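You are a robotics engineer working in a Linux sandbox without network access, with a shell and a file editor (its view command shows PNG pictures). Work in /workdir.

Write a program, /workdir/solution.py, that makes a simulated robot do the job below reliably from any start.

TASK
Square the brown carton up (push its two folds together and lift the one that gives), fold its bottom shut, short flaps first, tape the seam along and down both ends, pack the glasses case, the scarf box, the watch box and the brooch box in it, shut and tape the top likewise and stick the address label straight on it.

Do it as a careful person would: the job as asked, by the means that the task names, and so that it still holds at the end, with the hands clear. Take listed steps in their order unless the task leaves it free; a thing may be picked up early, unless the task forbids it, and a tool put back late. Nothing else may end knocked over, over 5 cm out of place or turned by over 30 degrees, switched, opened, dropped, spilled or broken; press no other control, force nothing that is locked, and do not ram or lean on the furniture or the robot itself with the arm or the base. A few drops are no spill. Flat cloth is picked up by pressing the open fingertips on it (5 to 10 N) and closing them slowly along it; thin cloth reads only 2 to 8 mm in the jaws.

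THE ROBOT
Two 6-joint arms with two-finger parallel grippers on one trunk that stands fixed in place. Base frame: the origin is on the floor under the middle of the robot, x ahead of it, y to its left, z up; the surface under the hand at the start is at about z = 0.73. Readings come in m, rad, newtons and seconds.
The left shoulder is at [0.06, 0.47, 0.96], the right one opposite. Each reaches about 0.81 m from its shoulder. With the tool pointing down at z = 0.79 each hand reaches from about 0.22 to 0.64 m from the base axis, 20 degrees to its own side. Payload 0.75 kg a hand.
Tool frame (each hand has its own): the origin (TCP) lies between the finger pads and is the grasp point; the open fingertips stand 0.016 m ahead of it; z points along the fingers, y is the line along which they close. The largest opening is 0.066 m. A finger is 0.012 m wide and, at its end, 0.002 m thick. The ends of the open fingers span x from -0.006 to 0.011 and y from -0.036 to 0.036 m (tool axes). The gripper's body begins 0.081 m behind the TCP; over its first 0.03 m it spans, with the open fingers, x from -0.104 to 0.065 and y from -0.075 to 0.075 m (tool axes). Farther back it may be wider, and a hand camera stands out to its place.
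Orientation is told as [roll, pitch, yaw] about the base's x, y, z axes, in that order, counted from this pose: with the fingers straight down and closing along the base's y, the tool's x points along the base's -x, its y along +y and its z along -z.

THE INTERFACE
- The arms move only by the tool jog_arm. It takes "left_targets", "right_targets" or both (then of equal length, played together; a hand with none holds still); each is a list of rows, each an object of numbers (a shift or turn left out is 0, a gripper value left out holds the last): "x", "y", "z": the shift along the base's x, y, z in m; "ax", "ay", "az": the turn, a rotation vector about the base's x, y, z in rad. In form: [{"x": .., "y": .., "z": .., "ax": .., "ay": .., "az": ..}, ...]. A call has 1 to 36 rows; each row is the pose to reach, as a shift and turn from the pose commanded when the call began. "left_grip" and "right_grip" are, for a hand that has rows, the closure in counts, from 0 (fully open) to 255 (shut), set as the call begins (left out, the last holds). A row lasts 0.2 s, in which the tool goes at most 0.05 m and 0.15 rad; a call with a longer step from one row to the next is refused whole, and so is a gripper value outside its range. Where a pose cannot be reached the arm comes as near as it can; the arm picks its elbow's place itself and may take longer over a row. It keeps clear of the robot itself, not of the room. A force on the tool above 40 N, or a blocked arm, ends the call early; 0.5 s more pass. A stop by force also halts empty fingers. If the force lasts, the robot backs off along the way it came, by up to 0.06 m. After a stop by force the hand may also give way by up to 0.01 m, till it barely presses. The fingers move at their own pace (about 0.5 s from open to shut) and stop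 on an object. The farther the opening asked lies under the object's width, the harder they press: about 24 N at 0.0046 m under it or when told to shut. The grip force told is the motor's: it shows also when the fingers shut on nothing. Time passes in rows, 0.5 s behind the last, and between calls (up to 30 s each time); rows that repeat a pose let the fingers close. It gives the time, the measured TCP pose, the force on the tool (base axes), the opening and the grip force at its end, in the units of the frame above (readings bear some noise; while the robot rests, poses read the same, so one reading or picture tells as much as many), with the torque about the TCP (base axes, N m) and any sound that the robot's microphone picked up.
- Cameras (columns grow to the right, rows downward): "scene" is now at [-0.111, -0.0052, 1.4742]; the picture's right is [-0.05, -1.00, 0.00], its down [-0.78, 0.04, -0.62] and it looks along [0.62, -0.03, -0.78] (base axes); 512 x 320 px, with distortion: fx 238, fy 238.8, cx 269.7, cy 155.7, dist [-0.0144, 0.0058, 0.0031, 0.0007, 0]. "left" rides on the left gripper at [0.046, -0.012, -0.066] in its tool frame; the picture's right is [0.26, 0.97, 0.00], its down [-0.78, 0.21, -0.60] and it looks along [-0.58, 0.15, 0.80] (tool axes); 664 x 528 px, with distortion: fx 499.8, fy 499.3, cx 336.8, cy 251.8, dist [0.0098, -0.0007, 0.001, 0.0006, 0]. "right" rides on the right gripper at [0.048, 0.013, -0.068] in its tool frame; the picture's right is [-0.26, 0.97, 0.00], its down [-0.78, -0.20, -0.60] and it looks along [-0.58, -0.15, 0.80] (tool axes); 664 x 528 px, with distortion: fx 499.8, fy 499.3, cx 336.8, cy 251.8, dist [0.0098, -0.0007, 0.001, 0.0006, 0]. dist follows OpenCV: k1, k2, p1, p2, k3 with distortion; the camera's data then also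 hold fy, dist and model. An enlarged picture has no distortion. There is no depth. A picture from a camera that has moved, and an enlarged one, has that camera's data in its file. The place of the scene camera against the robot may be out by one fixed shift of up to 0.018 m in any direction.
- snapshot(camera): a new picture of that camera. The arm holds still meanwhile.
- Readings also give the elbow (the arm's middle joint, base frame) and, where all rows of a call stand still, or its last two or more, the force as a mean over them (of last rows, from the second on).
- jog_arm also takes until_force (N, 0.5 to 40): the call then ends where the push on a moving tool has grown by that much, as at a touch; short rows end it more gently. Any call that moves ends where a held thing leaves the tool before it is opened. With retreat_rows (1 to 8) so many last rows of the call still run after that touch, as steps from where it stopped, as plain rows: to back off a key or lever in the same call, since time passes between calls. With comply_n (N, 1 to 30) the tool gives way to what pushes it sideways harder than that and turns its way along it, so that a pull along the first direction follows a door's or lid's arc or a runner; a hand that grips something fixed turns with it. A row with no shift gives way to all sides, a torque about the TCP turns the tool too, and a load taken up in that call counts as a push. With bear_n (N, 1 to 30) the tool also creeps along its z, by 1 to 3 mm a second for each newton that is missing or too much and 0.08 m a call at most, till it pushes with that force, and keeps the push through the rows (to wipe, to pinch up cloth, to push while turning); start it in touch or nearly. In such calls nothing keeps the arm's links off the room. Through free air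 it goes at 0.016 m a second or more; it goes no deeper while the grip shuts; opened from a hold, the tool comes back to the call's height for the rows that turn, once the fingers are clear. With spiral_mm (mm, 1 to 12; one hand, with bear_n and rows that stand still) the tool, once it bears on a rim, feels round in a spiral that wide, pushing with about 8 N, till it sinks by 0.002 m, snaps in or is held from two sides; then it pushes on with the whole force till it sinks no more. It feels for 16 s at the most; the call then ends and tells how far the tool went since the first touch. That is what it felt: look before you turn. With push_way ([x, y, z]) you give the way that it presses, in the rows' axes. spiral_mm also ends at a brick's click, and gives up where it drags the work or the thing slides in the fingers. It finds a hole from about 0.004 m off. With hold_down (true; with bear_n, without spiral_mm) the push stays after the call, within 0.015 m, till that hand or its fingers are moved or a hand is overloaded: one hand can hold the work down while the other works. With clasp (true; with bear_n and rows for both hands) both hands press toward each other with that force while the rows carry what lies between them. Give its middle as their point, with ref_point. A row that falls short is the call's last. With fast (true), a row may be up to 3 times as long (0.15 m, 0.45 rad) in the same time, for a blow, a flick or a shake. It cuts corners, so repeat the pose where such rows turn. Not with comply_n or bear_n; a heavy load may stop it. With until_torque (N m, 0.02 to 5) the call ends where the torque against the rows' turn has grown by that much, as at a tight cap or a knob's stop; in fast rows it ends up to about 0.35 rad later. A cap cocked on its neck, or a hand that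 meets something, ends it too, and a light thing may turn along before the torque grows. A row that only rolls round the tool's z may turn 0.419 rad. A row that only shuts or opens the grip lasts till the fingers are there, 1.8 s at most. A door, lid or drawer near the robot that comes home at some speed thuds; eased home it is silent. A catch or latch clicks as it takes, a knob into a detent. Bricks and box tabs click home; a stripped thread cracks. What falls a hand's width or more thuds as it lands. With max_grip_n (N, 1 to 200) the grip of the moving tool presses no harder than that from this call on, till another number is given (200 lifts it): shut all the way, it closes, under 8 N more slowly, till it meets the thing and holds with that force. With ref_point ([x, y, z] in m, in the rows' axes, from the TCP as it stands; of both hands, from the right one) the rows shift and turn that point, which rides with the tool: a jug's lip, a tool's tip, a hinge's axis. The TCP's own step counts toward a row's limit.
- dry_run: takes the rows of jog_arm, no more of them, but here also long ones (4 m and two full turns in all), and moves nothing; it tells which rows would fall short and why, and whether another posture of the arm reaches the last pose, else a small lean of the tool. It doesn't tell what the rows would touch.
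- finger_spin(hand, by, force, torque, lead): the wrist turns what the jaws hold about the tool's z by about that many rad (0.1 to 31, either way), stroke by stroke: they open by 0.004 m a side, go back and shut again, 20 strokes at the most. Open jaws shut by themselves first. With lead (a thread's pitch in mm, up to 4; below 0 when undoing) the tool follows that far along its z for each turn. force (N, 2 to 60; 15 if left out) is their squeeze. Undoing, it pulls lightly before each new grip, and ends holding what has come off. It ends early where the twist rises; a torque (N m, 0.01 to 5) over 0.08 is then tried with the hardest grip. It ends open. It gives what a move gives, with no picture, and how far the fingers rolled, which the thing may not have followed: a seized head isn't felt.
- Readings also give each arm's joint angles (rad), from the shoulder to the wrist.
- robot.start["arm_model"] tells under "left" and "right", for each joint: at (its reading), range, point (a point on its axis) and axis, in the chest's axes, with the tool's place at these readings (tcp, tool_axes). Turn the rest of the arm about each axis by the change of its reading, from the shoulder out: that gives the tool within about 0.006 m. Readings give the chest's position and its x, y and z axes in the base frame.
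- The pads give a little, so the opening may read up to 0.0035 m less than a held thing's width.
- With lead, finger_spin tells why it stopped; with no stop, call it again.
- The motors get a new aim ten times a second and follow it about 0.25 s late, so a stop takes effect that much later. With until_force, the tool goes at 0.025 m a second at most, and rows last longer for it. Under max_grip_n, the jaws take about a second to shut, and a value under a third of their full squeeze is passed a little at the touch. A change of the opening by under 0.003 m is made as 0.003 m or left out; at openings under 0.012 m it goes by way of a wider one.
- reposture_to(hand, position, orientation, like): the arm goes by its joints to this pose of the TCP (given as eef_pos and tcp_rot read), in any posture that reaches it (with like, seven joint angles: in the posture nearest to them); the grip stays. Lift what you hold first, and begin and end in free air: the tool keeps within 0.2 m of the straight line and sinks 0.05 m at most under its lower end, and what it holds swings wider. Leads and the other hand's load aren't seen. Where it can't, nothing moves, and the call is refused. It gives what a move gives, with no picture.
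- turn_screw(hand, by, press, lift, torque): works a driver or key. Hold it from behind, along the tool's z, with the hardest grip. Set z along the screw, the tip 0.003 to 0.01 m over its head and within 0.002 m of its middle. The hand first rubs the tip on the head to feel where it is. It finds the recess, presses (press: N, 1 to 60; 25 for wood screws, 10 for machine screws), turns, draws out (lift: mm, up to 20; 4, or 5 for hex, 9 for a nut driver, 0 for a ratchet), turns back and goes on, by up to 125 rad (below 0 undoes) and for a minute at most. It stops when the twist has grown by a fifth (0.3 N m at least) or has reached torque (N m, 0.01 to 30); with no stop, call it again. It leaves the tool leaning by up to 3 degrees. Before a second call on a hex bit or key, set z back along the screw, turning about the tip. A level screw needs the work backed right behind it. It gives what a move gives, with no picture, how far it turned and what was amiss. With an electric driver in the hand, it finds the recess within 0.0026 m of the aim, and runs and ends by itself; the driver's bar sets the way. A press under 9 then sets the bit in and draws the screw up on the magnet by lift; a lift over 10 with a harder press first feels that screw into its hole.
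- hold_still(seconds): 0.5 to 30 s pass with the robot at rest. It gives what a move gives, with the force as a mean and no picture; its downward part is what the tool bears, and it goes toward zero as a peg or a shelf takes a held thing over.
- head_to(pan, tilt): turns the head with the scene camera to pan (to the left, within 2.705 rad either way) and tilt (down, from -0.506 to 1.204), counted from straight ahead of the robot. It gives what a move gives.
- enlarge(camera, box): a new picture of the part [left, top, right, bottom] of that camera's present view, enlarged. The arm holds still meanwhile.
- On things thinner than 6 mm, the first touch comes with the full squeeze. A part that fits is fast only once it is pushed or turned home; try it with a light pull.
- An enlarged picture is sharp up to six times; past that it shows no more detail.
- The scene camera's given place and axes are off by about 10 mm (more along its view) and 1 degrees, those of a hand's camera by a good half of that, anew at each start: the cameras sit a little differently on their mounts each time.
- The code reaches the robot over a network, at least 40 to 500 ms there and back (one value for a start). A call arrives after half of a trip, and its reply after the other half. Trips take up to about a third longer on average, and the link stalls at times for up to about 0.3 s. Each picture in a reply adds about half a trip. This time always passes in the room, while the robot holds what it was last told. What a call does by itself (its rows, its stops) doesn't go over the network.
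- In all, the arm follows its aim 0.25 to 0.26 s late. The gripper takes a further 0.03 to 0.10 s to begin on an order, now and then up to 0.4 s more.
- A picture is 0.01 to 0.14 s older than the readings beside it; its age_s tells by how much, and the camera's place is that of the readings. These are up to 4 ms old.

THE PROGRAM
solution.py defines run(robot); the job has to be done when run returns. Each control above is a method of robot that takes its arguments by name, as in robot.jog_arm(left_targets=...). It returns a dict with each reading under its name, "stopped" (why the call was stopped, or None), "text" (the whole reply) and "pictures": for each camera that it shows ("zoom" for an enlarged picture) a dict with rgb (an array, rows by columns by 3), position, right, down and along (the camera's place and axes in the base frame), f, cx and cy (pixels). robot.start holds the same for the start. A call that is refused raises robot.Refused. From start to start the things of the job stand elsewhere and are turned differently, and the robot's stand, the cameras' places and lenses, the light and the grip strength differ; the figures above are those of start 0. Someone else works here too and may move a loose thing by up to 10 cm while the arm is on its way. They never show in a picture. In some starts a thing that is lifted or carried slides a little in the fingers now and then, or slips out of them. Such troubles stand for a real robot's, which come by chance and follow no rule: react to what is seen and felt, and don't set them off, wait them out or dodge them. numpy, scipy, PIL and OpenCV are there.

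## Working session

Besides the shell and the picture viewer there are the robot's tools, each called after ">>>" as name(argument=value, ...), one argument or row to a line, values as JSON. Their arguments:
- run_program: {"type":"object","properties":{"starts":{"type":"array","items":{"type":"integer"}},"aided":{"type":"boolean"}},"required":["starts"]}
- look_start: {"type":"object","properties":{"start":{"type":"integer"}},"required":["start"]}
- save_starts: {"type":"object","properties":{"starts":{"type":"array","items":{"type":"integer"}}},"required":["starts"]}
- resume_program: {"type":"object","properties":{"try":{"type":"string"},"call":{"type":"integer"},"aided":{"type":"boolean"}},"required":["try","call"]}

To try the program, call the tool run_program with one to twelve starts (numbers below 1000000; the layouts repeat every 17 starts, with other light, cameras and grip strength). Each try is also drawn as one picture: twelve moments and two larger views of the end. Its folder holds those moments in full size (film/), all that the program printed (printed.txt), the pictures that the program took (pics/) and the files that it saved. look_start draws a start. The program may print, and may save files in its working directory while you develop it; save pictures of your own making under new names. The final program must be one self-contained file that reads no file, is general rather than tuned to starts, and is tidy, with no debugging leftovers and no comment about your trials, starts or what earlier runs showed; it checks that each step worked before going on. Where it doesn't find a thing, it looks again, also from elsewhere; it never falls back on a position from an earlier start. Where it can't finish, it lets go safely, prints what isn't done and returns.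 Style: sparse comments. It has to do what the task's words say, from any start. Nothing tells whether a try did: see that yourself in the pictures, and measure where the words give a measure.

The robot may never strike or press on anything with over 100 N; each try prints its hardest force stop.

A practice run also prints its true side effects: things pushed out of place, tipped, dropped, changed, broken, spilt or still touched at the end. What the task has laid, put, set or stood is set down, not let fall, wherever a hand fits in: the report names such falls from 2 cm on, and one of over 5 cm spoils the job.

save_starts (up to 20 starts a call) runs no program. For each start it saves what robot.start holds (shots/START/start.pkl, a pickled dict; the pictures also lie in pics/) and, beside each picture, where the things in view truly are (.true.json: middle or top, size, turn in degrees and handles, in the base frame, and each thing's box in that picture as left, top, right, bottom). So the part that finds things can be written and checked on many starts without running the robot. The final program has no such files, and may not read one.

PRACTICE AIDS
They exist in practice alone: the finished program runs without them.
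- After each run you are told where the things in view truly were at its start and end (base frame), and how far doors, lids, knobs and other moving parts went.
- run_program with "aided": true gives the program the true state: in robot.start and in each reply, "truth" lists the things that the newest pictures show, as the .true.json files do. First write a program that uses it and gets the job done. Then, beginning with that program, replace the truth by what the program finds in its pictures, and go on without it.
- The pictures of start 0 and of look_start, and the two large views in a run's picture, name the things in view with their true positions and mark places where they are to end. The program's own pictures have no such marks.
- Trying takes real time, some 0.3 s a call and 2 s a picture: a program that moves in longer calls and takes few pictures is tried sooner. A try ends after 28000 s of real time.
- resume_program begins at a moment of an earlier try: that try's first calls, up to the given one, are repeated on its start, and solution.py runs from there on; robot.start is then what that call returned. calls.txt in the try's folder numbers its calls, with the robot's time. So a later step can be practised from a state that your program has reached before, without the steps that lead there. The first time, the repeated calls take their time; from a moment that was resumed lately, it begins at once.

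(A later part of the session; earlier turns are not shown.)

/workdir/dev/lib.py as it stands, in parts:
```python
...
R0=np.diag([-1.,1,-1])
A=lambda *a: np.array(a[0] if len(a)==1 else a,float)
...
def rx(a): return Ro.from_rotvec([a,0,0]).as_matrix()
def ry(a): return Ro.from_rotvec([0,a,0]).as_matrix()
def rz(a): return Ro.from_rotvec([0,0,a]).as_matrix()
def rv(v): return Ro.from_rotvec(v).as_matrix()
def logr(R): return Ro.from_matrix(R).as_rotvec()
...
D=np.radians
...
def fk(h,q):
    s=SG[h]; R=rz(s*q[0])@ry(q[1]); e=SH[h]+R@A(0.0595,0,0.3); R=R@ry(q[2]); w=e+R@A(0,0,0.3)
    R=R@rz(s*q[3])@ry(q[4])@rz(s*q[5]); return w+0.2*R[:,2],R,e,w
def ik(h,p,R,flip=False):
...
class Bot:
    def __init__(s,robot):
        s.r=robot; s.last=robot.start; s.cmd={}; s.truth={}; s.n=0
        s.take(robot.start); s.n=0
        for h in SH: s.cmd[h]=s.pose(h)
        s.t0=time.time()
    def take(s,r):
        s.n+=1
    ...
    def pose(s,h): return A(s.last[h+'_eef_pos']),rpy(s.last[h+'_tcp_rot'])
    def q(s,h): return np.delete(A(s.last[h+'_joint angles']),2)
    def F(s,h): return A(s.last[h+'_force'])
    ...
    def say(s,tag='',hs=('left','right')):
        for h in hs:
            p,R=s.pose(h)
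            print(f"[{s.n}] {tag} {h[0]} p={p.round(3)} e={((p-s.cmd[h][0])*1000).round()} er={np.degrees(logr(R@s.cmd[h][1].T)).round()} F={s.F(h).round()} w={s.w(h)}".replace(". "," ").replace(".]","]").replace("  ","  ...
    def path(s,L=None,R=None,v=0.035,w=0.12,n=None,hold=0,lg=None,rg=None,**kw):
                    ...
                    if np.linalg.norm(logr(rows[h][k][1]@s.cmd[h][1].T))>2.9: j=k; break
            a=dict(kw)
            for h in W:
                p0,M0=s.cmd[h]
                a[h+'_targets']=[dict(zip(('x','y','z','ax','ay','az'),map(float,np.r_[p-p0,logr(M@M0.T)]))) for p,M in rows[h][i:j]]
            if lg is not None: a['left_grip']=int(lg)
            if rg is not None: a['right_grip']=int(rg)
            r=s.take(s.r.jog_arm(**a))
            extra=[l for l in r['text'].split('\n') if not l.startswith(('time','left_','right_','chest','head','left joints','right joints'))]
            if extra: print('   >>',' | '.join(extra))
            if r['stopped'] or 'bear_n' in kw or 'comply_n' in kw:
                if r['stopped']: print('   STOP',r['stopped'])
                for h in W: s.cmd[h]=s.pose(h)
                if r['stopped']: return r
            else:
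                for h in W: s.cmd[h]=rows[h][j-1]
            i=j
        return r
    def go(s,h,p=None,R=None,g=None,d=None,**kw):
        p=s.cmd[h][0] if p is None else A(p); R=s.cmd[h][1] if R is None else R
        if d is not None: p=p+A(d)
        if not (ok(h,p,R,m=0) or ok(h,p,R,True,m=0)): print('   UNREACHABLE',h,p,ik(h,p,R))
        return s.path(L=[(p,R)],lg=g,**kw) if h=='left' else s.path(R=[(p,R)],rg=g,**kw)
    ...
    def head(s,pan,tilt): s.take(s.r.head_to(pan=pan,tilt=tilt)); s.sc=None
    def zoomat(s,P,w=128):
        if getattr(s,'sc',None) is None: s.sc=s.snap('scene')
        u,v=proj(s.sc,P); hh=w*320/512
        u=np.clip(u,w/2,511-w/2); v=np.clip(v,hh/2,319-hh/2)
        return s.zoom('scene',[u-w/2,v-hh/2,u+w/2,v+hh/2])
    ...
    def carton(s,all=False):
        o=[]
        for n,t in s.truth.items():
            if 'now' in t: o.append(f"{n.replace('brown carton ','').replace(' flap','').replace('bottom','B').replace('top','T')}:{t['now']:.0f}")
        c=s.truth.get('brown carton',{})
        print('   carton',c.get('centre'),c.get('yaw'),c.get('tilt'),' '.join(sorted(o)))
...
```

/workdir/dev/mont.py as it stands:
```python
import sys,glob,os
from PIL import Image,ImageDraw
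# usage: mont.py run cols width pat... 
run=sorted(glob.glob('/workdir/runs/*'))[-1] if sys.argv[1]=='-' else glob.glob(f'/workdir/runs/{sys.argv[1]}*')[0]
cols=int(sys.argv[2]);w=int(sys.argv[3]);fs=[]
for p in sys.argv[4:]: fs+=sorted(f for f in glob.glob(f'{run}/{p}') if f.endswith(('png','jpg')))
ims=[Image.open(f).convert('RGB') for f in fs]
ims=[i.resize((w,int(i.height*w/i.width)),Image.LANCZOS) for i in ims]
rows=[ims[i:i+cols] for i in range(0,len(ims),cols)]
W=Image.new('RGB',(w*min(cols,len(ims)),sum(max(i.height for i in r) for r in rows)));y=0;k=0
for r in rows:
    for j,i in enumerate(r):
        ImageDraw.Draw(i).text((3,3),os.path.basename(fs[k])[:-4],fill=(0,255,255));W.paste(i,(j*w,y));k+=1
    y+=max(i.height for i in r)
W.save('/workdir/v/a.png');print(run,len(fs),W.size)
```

View /workdir/v/a.png

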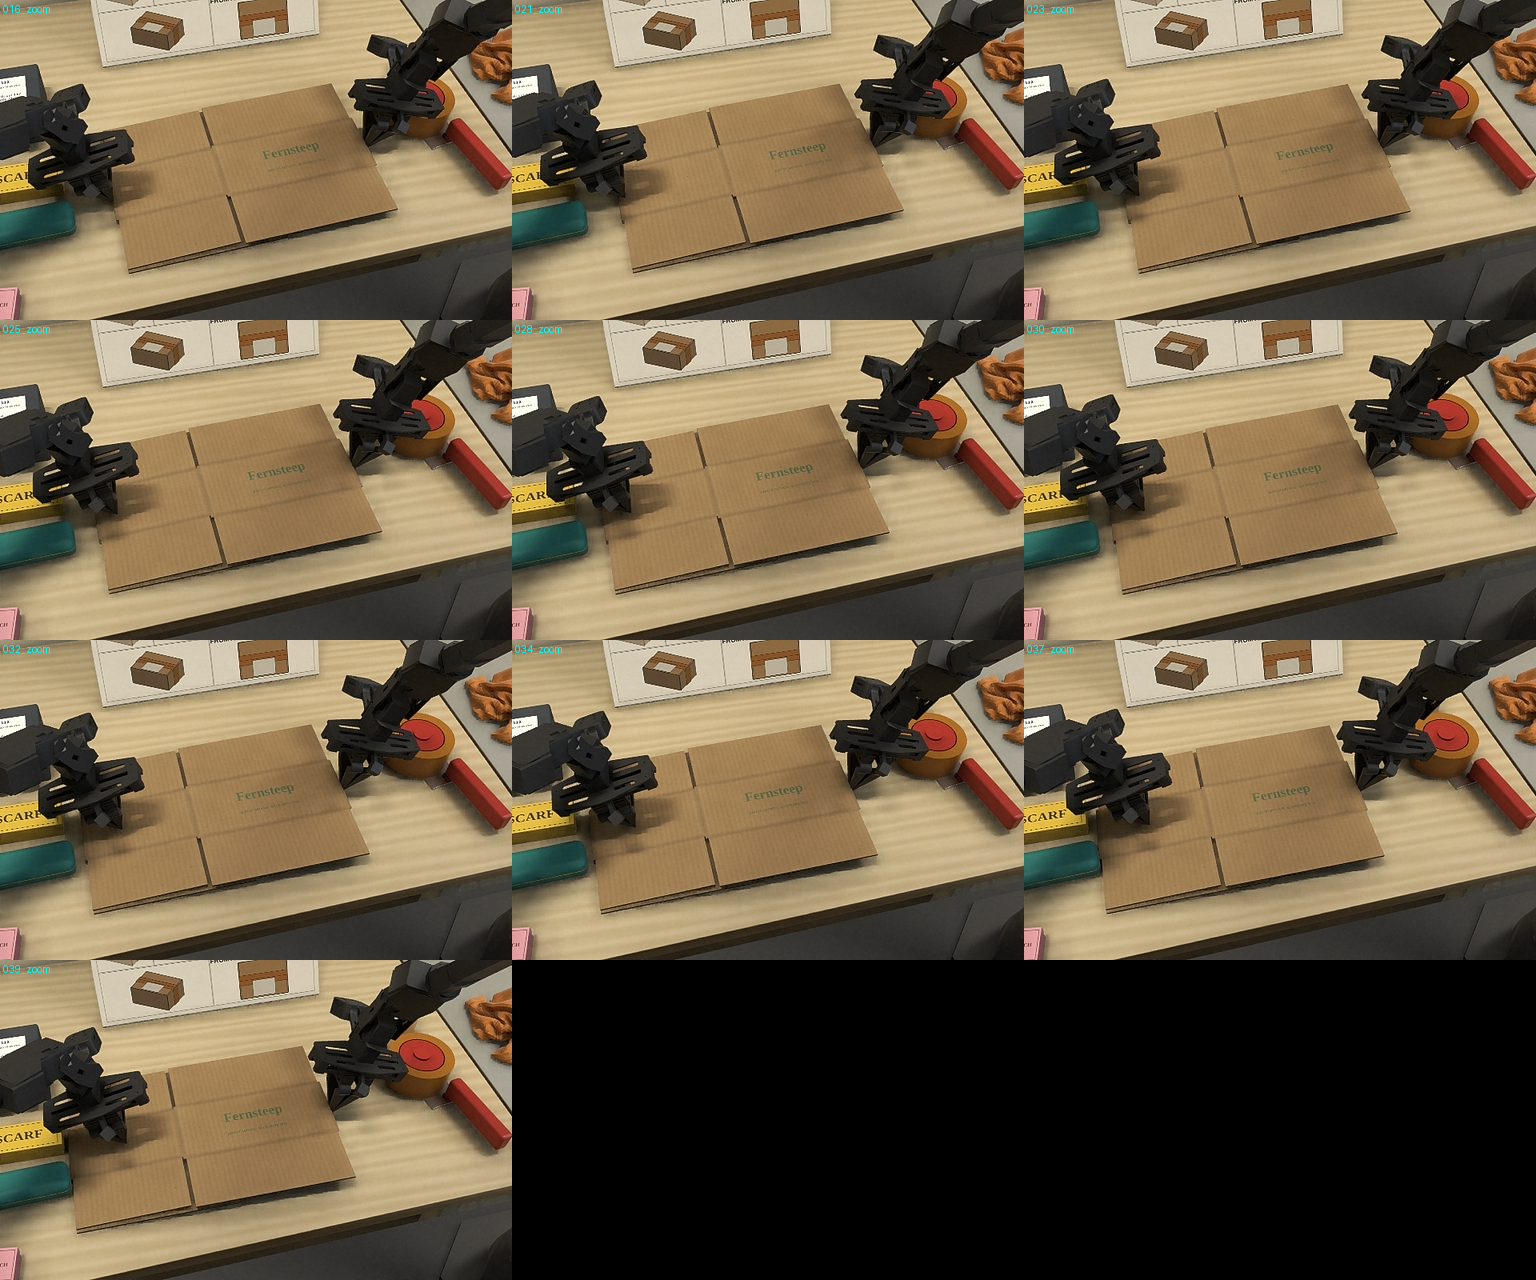

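```bash
cd /workdir; mkdir -p state; python3 - <<'E'
s=open('dev/lib.py').read()
s=s.replace("""        s.t0=time.time()
""","""        s.t0=time.time(); s.mem={}
        import os
        if os.path.exists(s.key()) and s.last['time']>0: s.cmd,s.mem=pickle.load(open(s.key(),'rb')); print('state loaded')
    def key(s): return '/workdir/state/%s.pkl'%'_'.join(map(str,[s.last['time'],*s.last['left_eef_pos'],*s.last['right_eef_pos']]))
    def save(s): pickle.dump((s.cmd,s.mem),open(s.key(),'wb'))
""")
s=s.replace("if extra: print('   >>',' | '.join(extra))","if extra: print('   >>',' | '.join(extra).replace('the force on the tool changed by as much as was asked; the commanded pose now lies on the row\\'s line, as far along as the tool got','touch')[:260])")
s=s.replace("                if r['stopped']: print('   STOP',r['stopped'])\n","")
s=s.replace("if r['stopped']: return r\n","s.save()\n                if r['stopped']: return r\n")
s=s.replace("            i=j\n","            s.save(); i=j\n")
s+='''
def tip(P,R): return A(P)-0.016*R[:,2]
'''
open('dev/lib.py','w').write(s)
E
cat > dev/step.py <<'E'
from lib import *
def run(robot):
    b=Bot(robot)
    b.head(-0.25,0.9)
    x=0.437
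    RL=rx(D(-30))@rz(D(90))@R0; RR=rx(D(10))@rz(D(-90))@R0
    print(ik('left',tip((x,-0.012,0.73),RL),RL),ik('right',tip((x,-0.45,0.73),RR),RR))
    b.path(L=[(tip((x,-0.012,0.83),RL),RL)],R=[(tip((x,-0.452,0.83),RR),RR)],lg=100,rg=100)
    b.go('left',d=(0,0,-0.07)); b.go('left',d=(0,0,-0.05),until_force=6); b.say('touch',['left'])
    b.go('right',d=(0,0,-0.07)); b.go('right',d=(0,0,-0.05),until_force=6); b.say('touch',['right'])
    b.go('left',d=(0,-0.012,-0.012)); b.say('push',['left'])
    b.go('right',d=(0,0.03,-0.001)); b.say('push')
    b.zoomat((x,-0.23,0.76),220); b.carton()
    for k in range(7):
        b.path(L=[(b.cmd['left'][0]+A(0,-0.004,-0.001),b.cmd['left'][1])],R=[(b.cmd['right'][0]+A(0,0.010,0.003),b.cmd['right'][1])]); b.say('')
        b.zoomat((x,-0.23,0.76),220); b.carton()
E

```

```text
(no output)
```

>>> run_program(
  starts=[1],
  aided=true,
)

```text
start 1: the program ran to its end; ended at 29 s after 24 calls; force stops 0; side effects: carton is still touched; carton right is still touched; carton left is still touched; picture: runs/009_start1/film.png
truly, at the start (base frame, m): brown carton middle [0.437, -0.145, 0.732], turned -90.0 degrees; glasses case middle [0.403, 0.105, 0.748], turned -89.0 degrees; brown carton inside top [0.392, -0.145, 0.818], turned -90.0 degrees; scarf box middle [0.487, 0.105, 0.745], turned -92.0 degrees; watch box middle [0.303, 0.233, 0.75], turned -132.0 degrees; brooch box middle [0.282, 0.145, 0.744], turned -100.0 degrees; address label middle [0.6, 0.115, 0.805], turned -90.0 degrees; brown carton back bottom flap middle [0.343, -0.315, 0.742], turned to 0.0 degrees (shut 90.0, open 0.0); brown carton back wall middle [0.437, -0.315, 0.742], turned to 178.0 degrees (shut 90.0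, open 0.0); brown carton front bottom flap middle [0.343, -0.145, 0.732], turned to 0.0 degrees (shut 90.0, open 0.0); brown carton left bottom flap middle [0.347, -0.11, 0.739], turned to 0.0 degrees (shut 90.0, open 0.0); brown carton left wall middle [0.437, -0.11, 0.739], turned to 2.0 degrees (shut 90.0, open 0.0); brown carton back top flap middle [0.531, -0.315, 0.742], turned to 0.0 degrees (shut 90.0, open 0.0); brown carton front top flap middle [0.531, -0.145, 0.732], turned to 0.0 degrees (shut 90.0, open 0.0); brown carton left top flap middle [0.527, -0.11, 0.739], turned to 0.0 degrees (shut 90.0, open 0.0); red tape gun middle [0.451, -0.566, 0.759], turned 10.0 degrees
truly, at the end (base frame, m): brown carton middle [0.468, -0.127, 0.733], turned -96.0 degrees; glasses case middle [0.405, 0.11, 0.748], turned -88.0 degrees; brown carton inside top [0.424, -0.123, 0.82], turned -96.0 degrees; scarf box middle [0.487, 0.105, 0.745], turned -92.0 degrees; watch box middle [0.303, 0.233, 0.75], turned -132.0 degrees; brooch box middle [0.282, 0.145, 0.744], turned -100.0 degrees; address label middle [0.6, 0.115, 0.805], turned -90.0 degrees; brown carton left wall middle [0.472, -0.092, 0.742], turned to 3.7 degrees (shut 90.0, open 0.0); brown carton left top flap middle [0.561, -0.101, 0.742], turned to -0.0 degrees (shut 90.0, open 0.0); brown carton back wall middle [0.451, -0.296, 0.747], turned to 176.3 degrees (shut 90.0, open 0.0); brown carton right bottom flap middle [0.358, -0.322, 0.738], turned to 0.0 degrees (shut 90.0, open 0.0); red tape gun middle [0.451, -0.566, 0.759], turned 10.0 degrees; brown carton left bottom flap middle [0.382, -0.083, 0.743], turned to -0.0 degrees (shut 90.0, open 0.0); brown carton front top flap middle [0.561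, -0.136, 0.732], turned to 0.2 degrees (shut 90.0, open 0.0); brown carton back top flap middle [0.544, -0.305, 0.746], turned to -0.0 degrees (shut 90.0, open 0.0); brown carton back bottom flap middle [0.358, -0.286, 0.748], turned to -0.0 degrees (shut 90.0, open 0.0)
truly, parts that move: brown carton back bottom flap turns from 90 (shut) to 0 (open) degrees: 0 at the start, 0 to 0 on the way, -0 at the end; brown carton back wall turns from 90 (shut) to 0 (open) degrees: 178 at the start, 175.7 to 178 on the way, 176.3 at the end; brown carton front bottom flap turns from 90 (shut) to 0 (open) degrees: 0 at the start, 0 to 0 on the way, 0 at the end; brown carton left bottom flap turns from 90 (shut) to 0 (open) degrees: 0 at the start, 0 to 0 on the way, -0 at the end; brown carton left wall turns from 90 (shut) to 0 (open) degrees: 2 at the start, 2 to 4.3 on the way, 3.7 at the end; brown carton back top flap turns from 90 (shut) to 0 (open) degrees: 0 at the start, 0 to 0 on the way, -0 at the end; brown carton front top flap turns from 90 (shut) to 0 (open) degrees: 0 at the start, 0 to 0.2 on the way, 0.2 at the end; brown carton left top flap turns from 90 (shut) to 0 (open) degrees: 0 at the start, 0 to 0 on the way, -0 at the end
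=0.04
[8] push l p=[ 0.442 -0.011 0.75 ] e=[11 4 12] er=[-0 -1 1] F=[-3 7 9] w=0.0398
[8] push r p=[ 0.439 -0.445 0.744] e=[ 1 -20  1] er=[-1 0 -1] F=[ -0 -10  6] w=0.0402
   carton [0.439, -0.146, 0.732] -90.0 0 back B:0 back T:0 back wall:178 front B:0 front T:0 left B:0 left T:0 left wall:2 right B:-0
[11] l p=[ 0.453 -0.006 0.75 ] e=[21 13 13] er=[-0 -1 2] F=[-4 12 11] w=0.04
[11] r p=[ 0.439 -0.44  0.744] e=[ 0 -25 -2] er=[-1 0 -1] F=[ 1 -11  1] w=0.04
   carton [0.44, -0.141, 0.732] -90.0 0 back B:0 back T:0 back wall:178 front B:0 front T:0 left B:0 left T:0 left wall:2 right B:-0
[13] l p=[ 0.462 -0.003 0.75 ] e=[31 21 15] er=[-0 -2 2] F=[-4 16 14] w=0.0398
[13] r p=[ 0.438 -0.436 0.744] e=[ -0 -32 -5] er=[-1 0 -1] F=[ 3 -15 -2] w=0.04
   carton [0.441, -0.138, 0.732] -90.0 0 back B:0 back T:0 back wall:178 front B:0 front T:0 left B:0 left T:0 left wall:2 right B:-0
[15] l p=[ 0.47 -0.001 0.75 ] e=[38 26 15] er=[-0 -2 3] F=[-5 19 15] w=0.0398
[15] r p=[ 0.438 -0.435 0.745] e=[ -1 -40 -8] er=[-1 1 -1] F=[ 1 -17 -4] w=0.04
   carton [0.442, -0.137, 0.732] -91.0 0 back B:0 back T:0 back wall:178 front B:0 front T:0 left B:0 left T:0 left wall:2 right B:-0
[17] l p=[0.478 0.003 0.75 ] e=[47 34 17] er=[-0 -2 3] F=[-4 21 17] w=0.0398
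[17] r p=[ 0.438 -0.431 0.746] e=[ -1 -46 -9] er=[-2 1 -1] F=[ -2 -20 -2] w=0.0401
   carton [0.444, -0.133, 0.732] -91.0 0 back B:0 back T:0 back wall:178 front B:0 front T:0 left B:0 left T:0 left wall:2 right B:-0
[19] l p=[0.487 0.006 0.75 ] e=[56 41 18] er=[-0 -2 4] F=[-3 23 17] w=0.0397
[19] r p=[ 0.437 -0.427 0.749] e=[ -1 -52 -9] er=[-2 1 -3] F=[ -2 -22 -4] w=0.0402
   carton [0.462, -0.13, 0.732] -95.0 0 back B:-0 back T:-0 back wall:176 front B:0 front T:0 left B:-0 left T:-0 left wall:4 right B:0
   >> stops so far: 1 | stopped in row 1 (right hand): the arm was blocked (hand on something outside); the commanded pose is now the measured one
[21] l p=[0.49 0.006 0.75 ] e=[0 0 0] er=[0 0 0] F=[ 2 -1 3] w=0.0403
[21] r p=[ 0.438 -0.427 0.75 ] e=[0 0 0] er=[0 0 0] F=[ 1 -1 0] w=0.04
   carton [0.464, -0.13, 0.732] -95.0 0 back B:-0 back T:-0 back wall:176 front B:0 front T:0 left B:-0 left T:-0 left wall:4 right B:0
   >> stops so far: 1
[23] l p=[0.495 0.009 0.75 ] e=[5 7 1] er=[ 0 -0 0] F=[-6 7 0] w=0.04
[23] r p=[ 0.438 -0.423 0.75 ] e=[-0 -6 -3] er=[ 0 0 -1] F=[ 2 -2 -2] w=0.04
   carton [0.468, -0.127, 0.733] -96.0 1 back B:-0 back T:-0 back wall:176 front B:0 front T:0 left B:-0 left T:-0 left wall:4 right B:0
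```

```bash
cd /workdir; python3 dev/mont.py - 4 384  'pics/*zoom*'
```

```text
/workdir/runs/009_start1 8 (1536, 480)
```

View /workdir/v/a.png

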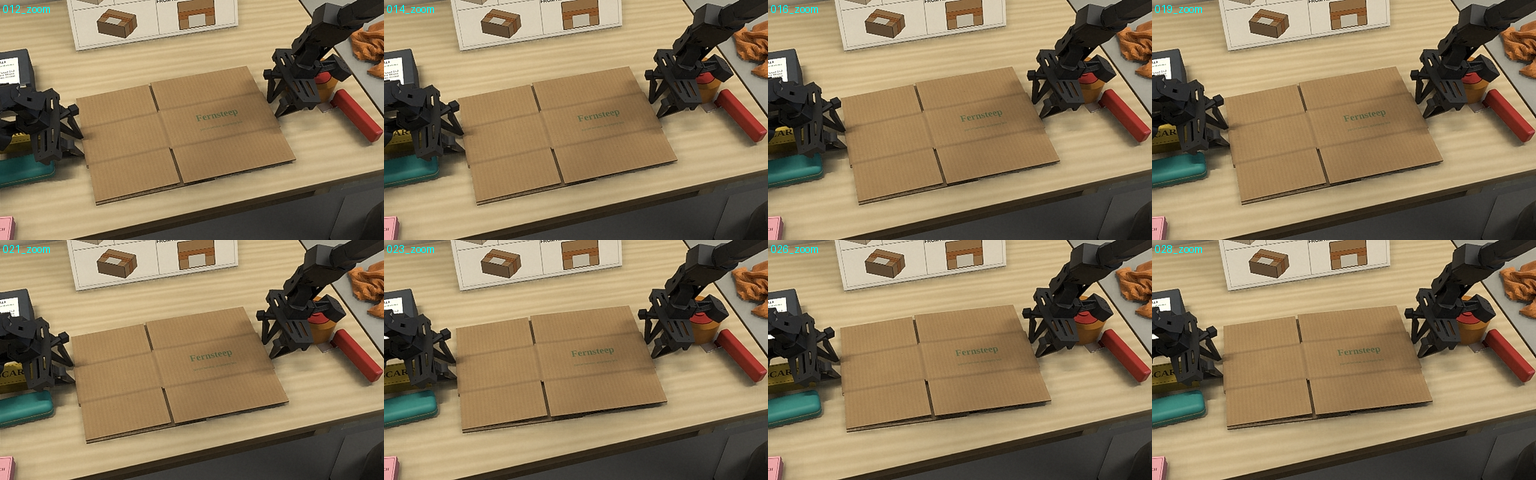

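```bash
cd /workdir; python3 - <<'E'
s=open('dev/lib.py').read()
s=s.replace("    def save(s): pickle.dump((s.cmd,s.mem),open(s.key(),'wb'))","""    def save(s):
        pickle.dump((s.cmd,s.mem),open(s.key(),'wb'))
        with open('log.pkl','ab') as f: pickle.dump((dict(s.cmd),{k:v for k,v in s.last.items() if k!='pictures'}),f)""")
s+='''
def readlog(run):
    import glob
    f=open(glob.glob(f'/workdir/runs/{run}*')[0]+'/log.pkl','rb'); o=[]
    while True:
        try: o.append(pickle.load(f))
        except EOFError: return o
def jac(h,q):
    p,R,_,_=fk(h,q); J=np.zeros((6,6))
    for i in range(6):
        d=np.zeros(6); d[i]=1e-5; p2,R2,_,_=fk(h,q+d); J[:,i]=np.r_[p2-p,logr(R2@R.T)]/1e-5
    return J
'''
open('dev/lib.py','w').write(s)
E
cat > dev/step.py <<'E'
from lib import *
def run(robot):
    b=Bot(robot)
    print(robot.dry_run(right_targets=[dict(x=0.01)])['text'])
    b.go('left',(0.3,0.25,1.0))
    for R,P in [(rx(D(25))@R0,(0.62,-0.3,0.73)),(ry(D(-20))@rz(D(-70))@R0,(0.64,-0.35,0.73))]:
        b.go('right',tip(P,R)+A(0,0,0.1),R,g=0)
        b.go('right',tip(P,R)+A(0,0,0.03),R)
        p=tip(P,R)
        for d in [(0,0,0),(0,0,-.01),(0,0,-.02),(0,0,-.03),(0,.02,-.03),(0,.035,-.03),(0,-.02,-.03),(0,-.035,-.03),(0.015,0,-.03),(-0.015,0,-.03),(0,0,-.01),(0,0,0.01),(0,0,0.05)]:
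            b.go('right',p+d,hold=2); b.say('',['right'])
    rng=np.random.default_rng(0)
    for k in range(14):
        b.path(L=[(A(0.35,0.2,0.95)+rng.uniform(-1,1,3)*A(.1,.1,.08),rv(rng.normal(size=3)*.25)@R0)],R=[(A(0.4,-0.3,0.95)+rng.uniform(-1,1,3)*A(.1,.1,.08),rv(rng.normal(size=3)*.25)@R0)],hold=2)
E

```

```text
(no output)
```

>>> run_program(
  starts=[1],
)

```text
start 1: the program ran to its end; ended at 87 s after 46 calls; force stops 13, the hardest at 60 N; side effects: none; picture: runs/010_start1/film.png
truly, at the start (base frame, m): brown carton middle [0.437, -0.145, 0.732], turned -90.0 degrees; glasses case middle [0.403, 0.105, 0.748], turned -89.0 degrees; brown carton inside top [0.392, -0.145, 0.818], turned -90.0 degrees; scarf box middle [0.487, 0.105, 0.745], turned -92.0 degrees; watch box middle [0.303, 0.233, 0.75], turned -132.0 degrees; brooch box middle [0.282, 0.145, 0.744], turned -100.0 degrees; address label middle [0.6, 0.115, 0.805], turned -90.0 degrees; brown carton back bottom flap middle [0.343, -0.315, 0.742], turned to 0.0 degrees (shut 90.0, open 0.0); brown carton back wall middle [0.437, -0.315, 0.742], turned to 178.0 degrees (shut 90.0, open 0.0); brown carton front bottom flap middle [0.343, -0.145, 0.732], turned to 0.0 degrees (shut 90.0, open 0.0); brown carton left bottom flap middle [0.347, -0.11, 0.739], turned to 0.0 degrees (shut 90.0, open 0.0); brown carton left wall middle [0.437, -0.11, 0.739], turned to 2.0 degrees (shut 90.0, open 0.0); brown carton back top flap middle [0.531, -0.315, 0.742], turned to 0.0 degrees (shut 90.0, open 0.0); brown carton front top flap middle [0.531, -0.145, 0.732], turned to 0.0 degrees (shut 90.0, open 0.0); brown carton left top flap middle [0.527, -0.11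, 0.739], turned to 0.0 degrees (shut 90.0, open 0.0); red tape gun middle [0.451, -0.566, 0.759], turned 10.0 degrees
truly, at the end (base frame, m): brown carton middle [0.437, -0.145, 0.732], turned -90.0 degrees; glasses case middle [0.403, 0.105, 0.748], turned -89.0 degrees; brown carton inside top [0.392, -0.145, 0.818], turned -90.0 degrees; scarf box middle [0.487, 0.105, 0.745], turned -92.0 degrees; watch box middle [0.303, 0.233, 0.75], turned -132.0 degrees; brooch box middle [0.282, 0.145, 0.744], turned -100.0 degrees; address label middle [0.6, 0.115, 0.805], turned -90.0 degrees; brown carton front bottom flap middle [0.343, -0.145, 0.732], turned to 0.0 degrees (shut 90.0, open 0.0); brown carton left wall middle [0.437, -0.11, 0.739], turned to 2.0 degrees (shut 90.0, open 0.0); brown carton back wall middle [0.437, -0.315, 0.742], turned to 178.0 degrees (shut 90.0, open 0.0); brown carton left bottom flap middle [0.347, -0.11, 0.739], turned to 0.0 degrees (shut 90.0, open 0.0); brown carton back bottom flap middle [0.343, -0.315, 0.742], turned to 0.0 degrees (shut 90.0, open 0.0); label feeder middle [0.626, 0.115, 0.767], turned -90.0 degrees; brown carton front top flap middle [0.531, -0.145, 0.732], turned to 0.0 degrees (shut 90.0, open 0.0); brown carton left top flap middle [0.527, -0.11, 0.739], turned to 0.0 degrees (shut 90.0, open 0.0); brown carton back top flap middle [0.531, -0.315, 0.742], turned to 0.0 degrees (shut 90.0, open 0.0)
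truly, parts that move: brown carton back bottom flap turns from 90 (shut) to 0 (open) degrees: 0 at the start, 0 to 0 on the way, 0 at the end; brown carton back wall turns from 90 (shut) to 0 (open) degrees: 178 at the start, 178 to 178 on the way, 178 at the end; brown carton front bottom flap turns from 90 (shut) to 0 (open) degrees: 0 at the start, 0 to 0 on the way, 0 at the end; brown carton left bottom flap turns from 90 (shut) to 0 (open) degrees: 0 at the start, 0 to 0 on the way, 0 at the end; brown carton left wall turns from 90 (shut) to 0 (open) degrees: 2 at the start, 2 to 2 on the way, 2 at the end; brown carton back top flap turns from 90 (shut) to 0 (open) degrees: 0 at the start, 0 to 0 on the way, 0 at the end; brown carton front top flap turns from 90 (shut) to 0 (open) degrees: 0 at the start, 0 to 0 on the way, 0 at the end; brown carton left top flap turns from 90 (shut) to 0 (open) degrees: 0 at the start, 0 to 0 on the way, 0 at the end
 after the stop); the commanded pose is now the measured one
[23] r p=[ 0.639 -0.349 0.757] e=[0 0 0] er=[0 0 0] F=[-2 2 4] w=0.066
   >> stops so far: 9, the hardest at 52 N | stopped in row 3 (right hand): the force on the tool passed its limit at 47 N (the readings are from after the stop); the commanded pose is now the measured one
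[24] r p=[ 0.641 -0.348 0.758] e=[0 0 0] er=[0 0 0] F=[-1 -0 6] w=0.066
   >> stops so far: 10, the hardest at 53 N | stopped in row 3 (right hand): the force on the tool passed its limit at 53 N (the readings are from after the stop); the commanded pose is now the measured one
[25] r p=[ 0.641 -0.347 0.758] e=[0 0 0] er=[0 0 0] F=[-3 -1 4] w=0.066
   >> stops so far: 11, the hardest at 60 N | stopped in row 4 (right hand): the force on the tool passed its limit at 60 N (the readings are from after the stop); the commanded pose is now the measured one
[26] r p=[ 0.639 -0.346 0.76 ] e=[0 0 0] er=[0 0 0] F=[-4 -1 1] w=0.0659
   >> stops so far: 12, the hardest at 60 N | stopped in row 3 (right hand): the force on the tool passed its limit at 53 N (the readings are from after the stop); the commanded pose is now the measured one
[27] r p=[ 0.642 -0.346 0.76 ] e=[0 0 0] er=[0 0 0] F=[-0 -1 2] w=0.066
   >> stops so far: 13, the hardest at 60 N | stopped in row 4 (right hand): the force on the tool passed its limit at 44 N (the readings are from after the stop); the commanded pose is now the measured one
[28] r p=[ 0.64 -0.344 0.762] e=[0 0 0] er=[0 0 0] F=[-1 1 6] w=0.066
   >> stops so far: 13, the hardest at 60 N
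[29] r p=[ 0.639 -0.344 0.762] e=[ 5 6 27] er=[ 0 -2 0] F=[-14 -2 25] w=0.066
   >> stops so far: 13, the hardest at 60 N
[30] r p=[ 0.637 -0.344 0.762] e=[2 6 7] er=[ 1 -1 0] F=[6 1 3] w=0.0652
   >> stops so far: 13, the hardest at 60 N
[31] r p=[ 0.631 -0.349 0.788] e=[-3 1 -7] er=[-0 1 -0] F=[ 6 1 -4] w=0.066
   >> stops so far: 13, the hardest at 60 N
   >> stops so far: 13, the hardest at 60 N
   >> stops so far: 13, the hardest at 60 N
   >> stops so far: 13, the hardest at 60 N
   >> stops so far: 13, the hardest at 60 N
   >> stops so far: 13, the hardest at 60 N
   >> stops so far: 13, the hardest at 60 N
   >> stops so far: 13, the hardest at 60 N
   >> stops so far: 13, the hardest at 60 N
   >> stops so far: 13, the hardest at 60 N
   >> stops so far: 13, the hardest at 60 N
   >> stops so far: 13, the hardest at 60 N
   >> stops so far: 13, the hardest at 60 N
   >> stops so far: 13, the hardest at 60 N
```

```bash
cd /workdir/dev; head -5 ../runs/010*/printed.txt | cut -c1-600; cat > fitk.py <<'E'
from lib import *
import matplotlib; matplotlib.use('Agg'); import matplotlib.pyplot as plt
L=readlog('010')
fig,ax=plt.subplots(2,3,figsize=(12,6));ax=ax.ravel()
for h in ['right','left']:
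    X=[];Y=[]
    for cmd,r in L:
        q=np.delete(A(r[h+'_joint angles']),2); qc=ik(h,*cmd[h])
        if qc is None: continue
        tau=jac(h,q).T@np.r_[r[h+'_force'],r[h+'_torque']]
        X.append(q-qc);Y.append(tau)
    X=A(X);Y=A(Y)
    for i in range(6):
        c=np.polyfit(X[:,i],Y[:,i],1); print(h,i,c,np.std(Y[:,i]-np.polyval(c,X[:,i])).round(3)); ax[i].plot(X[:,i],Y[:,i],'.')
plt.tight_layout();plt.savefig('../v/a.png',dpi=80)
E
python3 fitk.py
```

```text
every row is in reach
[4] r p=[ 0.619 -0.31  0.753] e=[-1 -3 9] er=[ 0 0 -1] F=[-4 -2 11] w=0.0656
[5] r p=[ 0.62 -0.311 0.753] e=[-0 -4 18] er=[ 1 1 -2] F=[-17 -5 24] w=0.0649
   >> stops so far: 1, the hardest at 43 N | stopped in row 3 (right hand): the force on the tool passed its limit at 43 N (the readings are from after the stop); the commanded pose is now the measured one
[6] r p=[ 0.621 -0.311 0.753] e=[0 0 0] er=[0 0 0] F=[ 1 -1 5] w=0.0656Traceback (most recent call last):
  File "/workdir/dev/fitk.py", line 2, in <module>
    import matplotlib; matplotlib.use('Agg'); import matplotlib.pyplot as plt
    ^^^^^^^^^^^^^^^^^
ModuleNotFoundError: No module named 'matplotlib'
```

```bash
cd /workdir/dev; sed -i "s/'left joints','right joints'))\]/'left joints','right joints','stops so far'))]/" lib.py; cat > fitk.py <<'E'
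from lib import *
L=readlog('010')
for h in ['right','left']:
    X=[];Y=[]
    for cmd,r in L:
        q=np.delete(A(r[h+'_joint angles']),2); qc=ik(h,*cmd[h])
        if qc is None or r['stopped']: continue
        tau=jac(h,q).T@np.r_[r[h+'_force'],r[h+'_torque']]
        X.append(q-qc);Y.append(tau)
    X=A(X)[-14:];Y=A(Y)[-14:]
    for i in range(6):
        c=np.polyfit(X[:,i],Y[:,i],1); print(h,i,c,np.std(Y[:,i]-np.polyval(c,X[:,i])).round(3), 'tau range',Y[:,i].min().round(2),Y[:,i].max().round(2),'dq',X[:,i].min().round(3),X[:,i].max().round(3))
for cmd,r in L[3:5]+L[27:30]:
    h='right';q=np.delete(A(r[h+'_joint angles']),2); qc=ik(h,*cmd[h]);print(q-qc,jac(h,q).T@np.r_[r[h+'_force'],r[h+'_torque']])
E
python3 fitk.py
```

```text
right 0 [-18.5632  -0.3244] 0.393 tau range -0.78 0.81 dq -0.016 -0.008
right 1 [10.8213  0.2887] 0.286 tau range -0.14 0.91 dq -0.015 0.05
right 2 [-9.153   0.1065] 1.151 tau range -1.61 1.98 dq -0.065 -0.016
right 3 [ 4.1106 -0.072 ] 0.078 tau range -0.16 0.13 dq 0.008 0.034
right 4 [-23.8371   1.043 ] 0.668 tau range -1.04 1.26 dq 0.017 0.057
right 5 [-0.3001 -0.0212] 0.02 tau range -0.05 0.03 dq -0.038 0.01
left 0 [4.002  0.0547] 0.23 tau range -0.3 0.45 dq -0.012 0.004
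left 1 [-4.992   0.3144] 0.448 tau range -0.39 1.06 dq -0.012 0.02
left 2 [110.6902   0.2012] 0.936 tau range -1.6 2.19 dq -0.016 0.022
left 3 [0.581  0.0187] 0.142 tau range -0.44 0.19 dq -0.003 0.017
left 4 [-45.3958   0.2767] 0.834 tau range -0.9 1.54 dq -0.007 0.018
left 5 [-2.3833  0.002 ] 0.019 tau range -0.02 0.06 dq -0.018 0.008
[-0.0066 -0.0279  0.0288  0.0105 -0.0011  0.0013] [-0.5615 -4.7748 -1.2589  0.1986  1.1366  0.2174]
[-0.0126 -0.0457  0.0323  0.0183  0.0115  0.0267] [-0.466  -9.5995 -0.9172  0.3475  3.8217  0.4254]
[ 0.0005  0.0003  0.0006  0.0001 -0.0017  0.0004] [ 0.5095 -3.1869 -1.4898  0.0114 -0.2123  0.0038]
[ 0.0092 -0.052   0.0107 -0.009   0.0062  0.0127] [  0.5487 -10.9912  -2.2532   0.017    0.9487   0.0128]
[ 0.0082 -0.0104  0.0028 -0.0065 -0.0159  0.0105] [ 0.0376 -2.8652 -3.1741 -0.1447 -1.3546  0.0184]
```

```bash
cd /workdir
cat >> dev/lib.py <<'E'
KJ=A(62,220,200,20,40,15)
def loaded(h,p,R,f,pt=None):
    q=ik(h,p,R); t=np.zeros(3) if pt is None else np.cross(A(pt)-p,f)
    return fk(h,q+jac(h,q).T@np.r_[f,t]/KJ)[:2]
E
cat > dev/step.py <<'E'
from lib import *
def run(robot):
    b=Bot(robot)
    b.head(-0.25,0.9)
    x=0.437
    RL=rx(D(-33))@R0; RR=rx(D(0))@rz(D(-90))@R0
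    b.path(L=[(tip((x,-0.012,0.83),RL),RL)],R=[(tip((x,-0.452,0.83),RR),RR)],lg=255,rg=120)
    b.go('left',d=(0,0,-0.07)); b.go('left',d=(0,0,-0.05),until_force=6); b.say('touch',['left'])
    b.go('right',d=(0,0,-0.07)); b.go('right',d=(0,0,-0.05),until_force=6); b.say('touch',['right'])
    pl=b.pose('left')[0]; pr=b.pose('right')[0]; pl[0]=pr[0]=x; pl[1]-=0.012; pr[1]+=0.009
    for k,f in enumerate([3,6,9,12,15,18,21]):
        b.path(L=[loaded('left',pl,RL,A(0,-f,-9))],R=[loaded('right',pr+A(0,0,0.002+0.003*k),RR,A(0,f,0))],n=3); b.say(f)
        b.zoomat((x,-0.23,0.76),220); b.carton()
        if b.truth['brown carton back wall']['now']<172: break
E

```

```text
(no output)
```

>>> run_program(
  starts=[1],
  aided=true,
)

```text
start 1: the program ran to its end; ended at 28 s after 21 calls; force stops 0; side effects: carton is still touched; picture: runs/011_start1/film.png
truly, at the start (base frame, m): brown carton middle [0.437, -0.145, 0.732], turned -90.0 degrees; glasses case middle [0.403, 0.105, 0.748], turned -89.0 degrees; brown carton inside top [0.392, -0.145, 0.818], turned -90.0 degrees; scarf box middle [0.487, 0.105, 0.745], turned -92.0 degrees; watch box middle [0.303, 0.233, 0.75], turned -132.0 degrees; brooch box middle [0.282, 0.145, 0.744], turned -100.0 degrees; address label middle [0.6, 0.115, 0.805], turned -90.0 degrees; brown carton back bottom flap middle [0.343, -0.315, 0.742], turned to 0.0 degrees (shut 90.0, open 0.0); brown carton back wall middle [0.437, -0.315, 0.742], turned to 178.0 degrees (shut 90.0, open 0.0); brown carton front bottom flap middle [0.343, -0.145, 0.732], turned to 0.0 degrees (shut 90.0, open 0.0); brown carton left bottom flap middle [0.347, -0.11, 0.739], turned to 0.0 degrees (shut 90.0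, open 0.0); brown carton left wall middle [0.437, -0.11, 0.739], turned to 2.0 degrees (shut 90.0, open 0.0); brown carton back top flap middle [0.531, -0.315, 0.742], turned to 0.0 degrees (shut 90.0, open 0.0); brown carton front top flap middle [0.531, -0.145, 0.732], turned to 0.0 degrees (shut 90.0, open 0.0); brown carton left top flap middle [0.527, -0.11, 0.739], turned to 0.0 degrees (shut 90.0, open 0.0); red tape gun middle [0.451, -0.566, 0.759], turned 10.0 degrees
truly, at the end (base frame, m): brown carton middle [0.444, -0.14, 0.732], turned -91.0 degrees; glasses case middle [0.402, 0.108, 0.748], turned -89.0 degrees; brown carton inside top [0.399, -0.139, 0.819], turned -91.0 degrees; scarf box middle [0.487, 0.105, 0.745], turned -92.0 degrees; watch box middle [0.303, 0.233, 0.75], turned -132.0 degrees; brooch box middle [0.282, 0.145, 0.744], turned -100.0 degrees; address label middle [0.6, 0.115, 0.805], turned -90.0 degrees; brown carton left wall middle [0.444, -0.105, 0.739], turned to 2.0 degrees (shut 90.0, open 0.0); brown carton left bottom flap middle [0.354, -0.103, 0.739], turned to 0.0 degrees (shut 90.0, open 0.0); red tape gun middle [0.451, -0.566, 0.759], turned 10.0 degrees; brown carton right bottom flap middle [0.349, -0.343, 0.735], turned to -0.0 degrees (shut 90.0, open 0.0); brown carton back wall middle [0.44, -0.31, 0.742], turned to 178.0 degrees (shut 90.0, open 0.0); brown carton left top flap middle [0.534, -0.107, 0.739], turned to 0.0 degrees (shut 90.0, open 0.0); brown carton front bottom flap middle [0.35, -0.138, 0.732], turned to 0.0 degrees (shut 90.0, open 0.0); brown carton back bottom flap middle [0.346, -0.308, 0.742], turned to 0.1 degrees (shut 90.0, open 0.0); brown carton back top flap middle [0.534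, -0.312, 0.742], turned to 0.1 degrees (shut 90.0, open 0.0)
truly, parts that move: brown carton back bottom flap turns from 90 (shut) to 0 (open) degrees: 0 at the start, 0 to 0.1 on the way, 0.1 at the end; brown carton back wall turns from 90 (shut) to 0 (open) degrees: 178 at the start, 174.1 to 178 on the way, 178 at the end; brown carton front bottom flap turns from 90 (shut) to 0 (open) degrees: 0 at the start, 0 to 0 on the way, 0 at the end; brown carton left bottom flap turns from 90 (shut) to 0 (open) degrees: 0 at the start, 0 to 0 on the way, 0 at the end; brown carton left wall turns from 90 (shut) to 0 (open) degrees: 2 at the start, 2 to 5.9 on the way, 2 at the end; brown carton back top flap turns from 90 (shut) to 0 (open) degrees: 0 at the start, 0 to 0.1 on the way, 0.1 at the end; brown carton front top flap turns from 90 (shut) to 0 (open) degrees: 0 at the start, 0 to 0 on the way, 0 at the end; brown carton left top flap turns from 90 (shut) to 0 (open) degrees: 0 at the start, 0 to 0 on the way, 0 at the end
   >> stopped in row 2 (left hand): touch
[4] touch l p=[ 0.432 -0.002 0.753] e=[0 0 0] er=[0 0 0] F=[ 1 -2 2] w=0.0
   >> stopped in row 2 (right hand): touch
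[6] touch r p=[ 0.439 -0.451 0.745] e=[0 0 0] er=[0 0 0] F=[2 0 3] w=0.0348
[7] 3 l p=[ 0.428 -0.007 0.748] e=[ 7 5 13] er=[-0 -0 1] F=[-11 16 17] w=0.0
[7] 3 r p=[ 0.433 -0.436 0.745] e=[-3 -2 -2] er=[-0 1 -0] F=[ 1 -1 -1] w=0.035
   carton [0.44, -0.14, 0.732] -91.0 0 back B:0 back T:0 back wall:178 front B:0 front T:0 left B:0 left T:0 left wall:2 right B:-0
[10] 6 l p=[ 0.432 -0.009 0.748] e=[17 12 10] er=[ 0 -0 2] F=[-2 11 10] w=0.0
[10] 6 r p=[ 0.434 -0.438 0.745] e=[ -3 -13 -5] er=[-1 1 -1] F=[ 2 -7 -3] w=0.035
   carton [0.44, -0.14, 0.732] -91.0 0 back B:0 back T:0 back wall:178 front B:0 front T:0 left B:0 left T:0 left wall:2 right B:-0
[12] 9 l p=[ 0.433 -0.01  0.748] e=[26 21 7] er=[ 0 -0 3] F=[ 0 12 8] w=0.0
[12] 9 r p=[ 0.432 -0.438 0.747] e=[ -3 -23 -7] er=[-1 1 -1] F=[ 2 -13 -4] w=0.035
   carton [0.44, -0.141, 0.732] -92.0 0 back B:0 back T:0 back wall:177 front B:0 front T:0 left B:0 left T:0 left wall:3 right B:-0
[14] 12 l p=[ 0.433 -0.01  0.748] e=[35 30 3] er=[ 1 -0 3] F=[-2 17 10] w=0.0
[14] 12 r p=[ 0.432 -0.438 0.751] e=[ -3 -32 -6] er=[-2 1 -1] F=[ 1 -17 -2] w=0.035
   carton [0.441, -0.141, 0.732] -92.0 0 back B:0 back T:0 back wall:176 front B:0 front T:0 left B:0 left T:0 left wall:4 right B:-0
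[16] 15 l p=[ 0.433 -0.01  0.748] e=[43 39 0] er=[ 2 -0 4] F=[-5 25 11] w=0.0
[16] 15 r p=[ 0.432 -0.438 0.752] e=[ -2 -41 -8] er=[-2 1 -2] F=[ 1 -21 -3] w=0.035
   carton [0.441, -0.14, 0.732] -92.0 0 back B:0 back T:0 back wall:175 front B:0 front T:0 left B:0 left T:0 left wall:5 right B:-0
[18] 18 l p=[ 0.434 -0.01  0.748] e=[52 48 -4] er=[2 0 5] F=[-3 27 9] w=0.0
[18] 18 r p=[ 0.434 -0.437 0.756] e=[ 1 -50 -8] er=[-2 1 -2] F=[ 1 -26 -1] w=0.035
   carton [0.442, -0.14, 0.732] -92.0 0 back B:0 back T:0 back wall:174 front B:0 front T:0 left B:0 left T:0 left wall:6 right B:-0
   >> stopped in row 3 (right hand): the arm was blocked; the commanded pose is now the measured one
[20] 21 l p=[ 0.436 -0.01  0.748] e=[0 0 0] er=[0 0 0] F=[-2 1 1] w=0.0
[20] 21 r p=[ 0.433 -0.438 0.76 ] e=[0 0 0] er=[0 0 0] F=[-0 -1 0] w=0.035
   carton [0.444, -0.14, 0.732] -91.0 0 back B:0 back T:0 back wall:178 front B:0 front T:0 left B:0 left T:0 left wall:2 right B:-0
```

```bash
cd /workdir; python3 dev/mont.py - 4 384  'pics/*zoom*'
```

```text
/workdir/runs/011_start1 7 (1536, 480)
```

View /workdir/v/a.png

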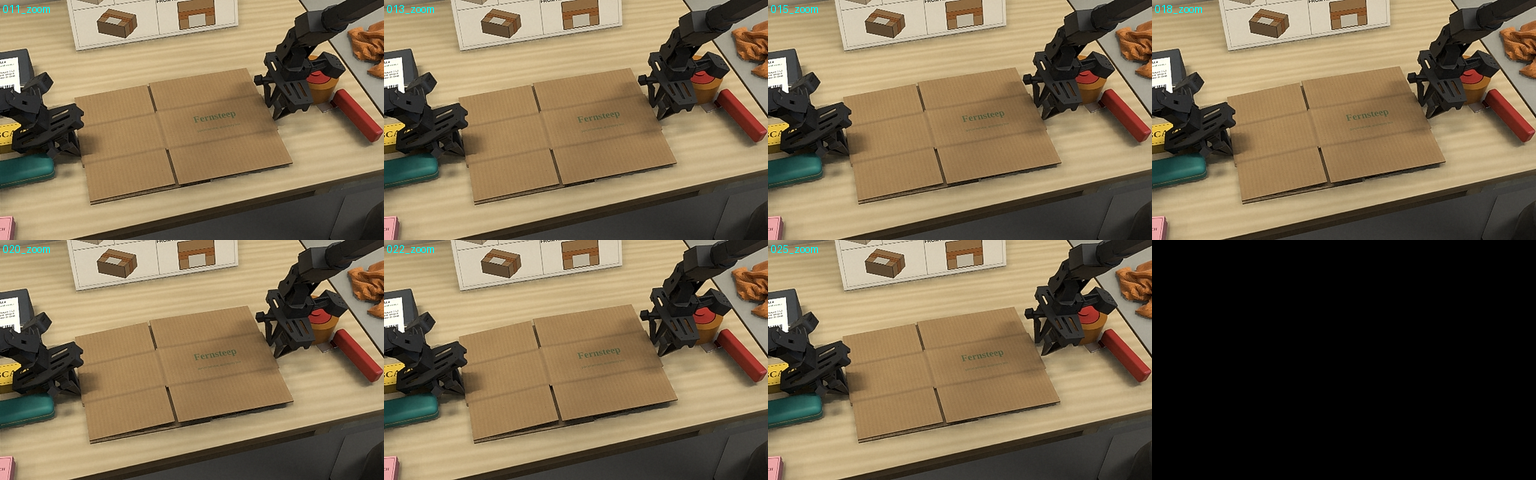

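```bash
cd /workdir; cat > dev/step.py <<'E'
from lib import *
def run(robot):
    b=Bot(robot)
    x=0.437
    RL=rx(D(-33))@R0; RR=rx(D(0))@rz(D(-90))@R0
    pl=A(x,-0.013,0.751); pr=A(x,-0.441,0.745)
    def arc(t): return pr+0.17*A(0,1-np.cos(D(t)),np.sin(D(t))-0.035)
    for t,f in [(8,11),(15,8),(30,5),(45,4),(60,3),(75,3),(85,3)]:
        b.path(L=[loaded('left',pl,RL,A(0,-f,-7))],R=[loaded('right',arc(t),RR,A(0,f,-f*np.tan(D(t*.4))))],v=0.015); b.say(t)
        if t>20: b.zoomat((x,-0.2,0.82),220)
        b.carton()
    for t in [70,50,30]:
        b.go('right',arc(t)+A(0,-0.005,0.005),v=0.015); b.zoomat((x,-0.2,0.82),220); b.carton()
E

```

```text
(no output)
```

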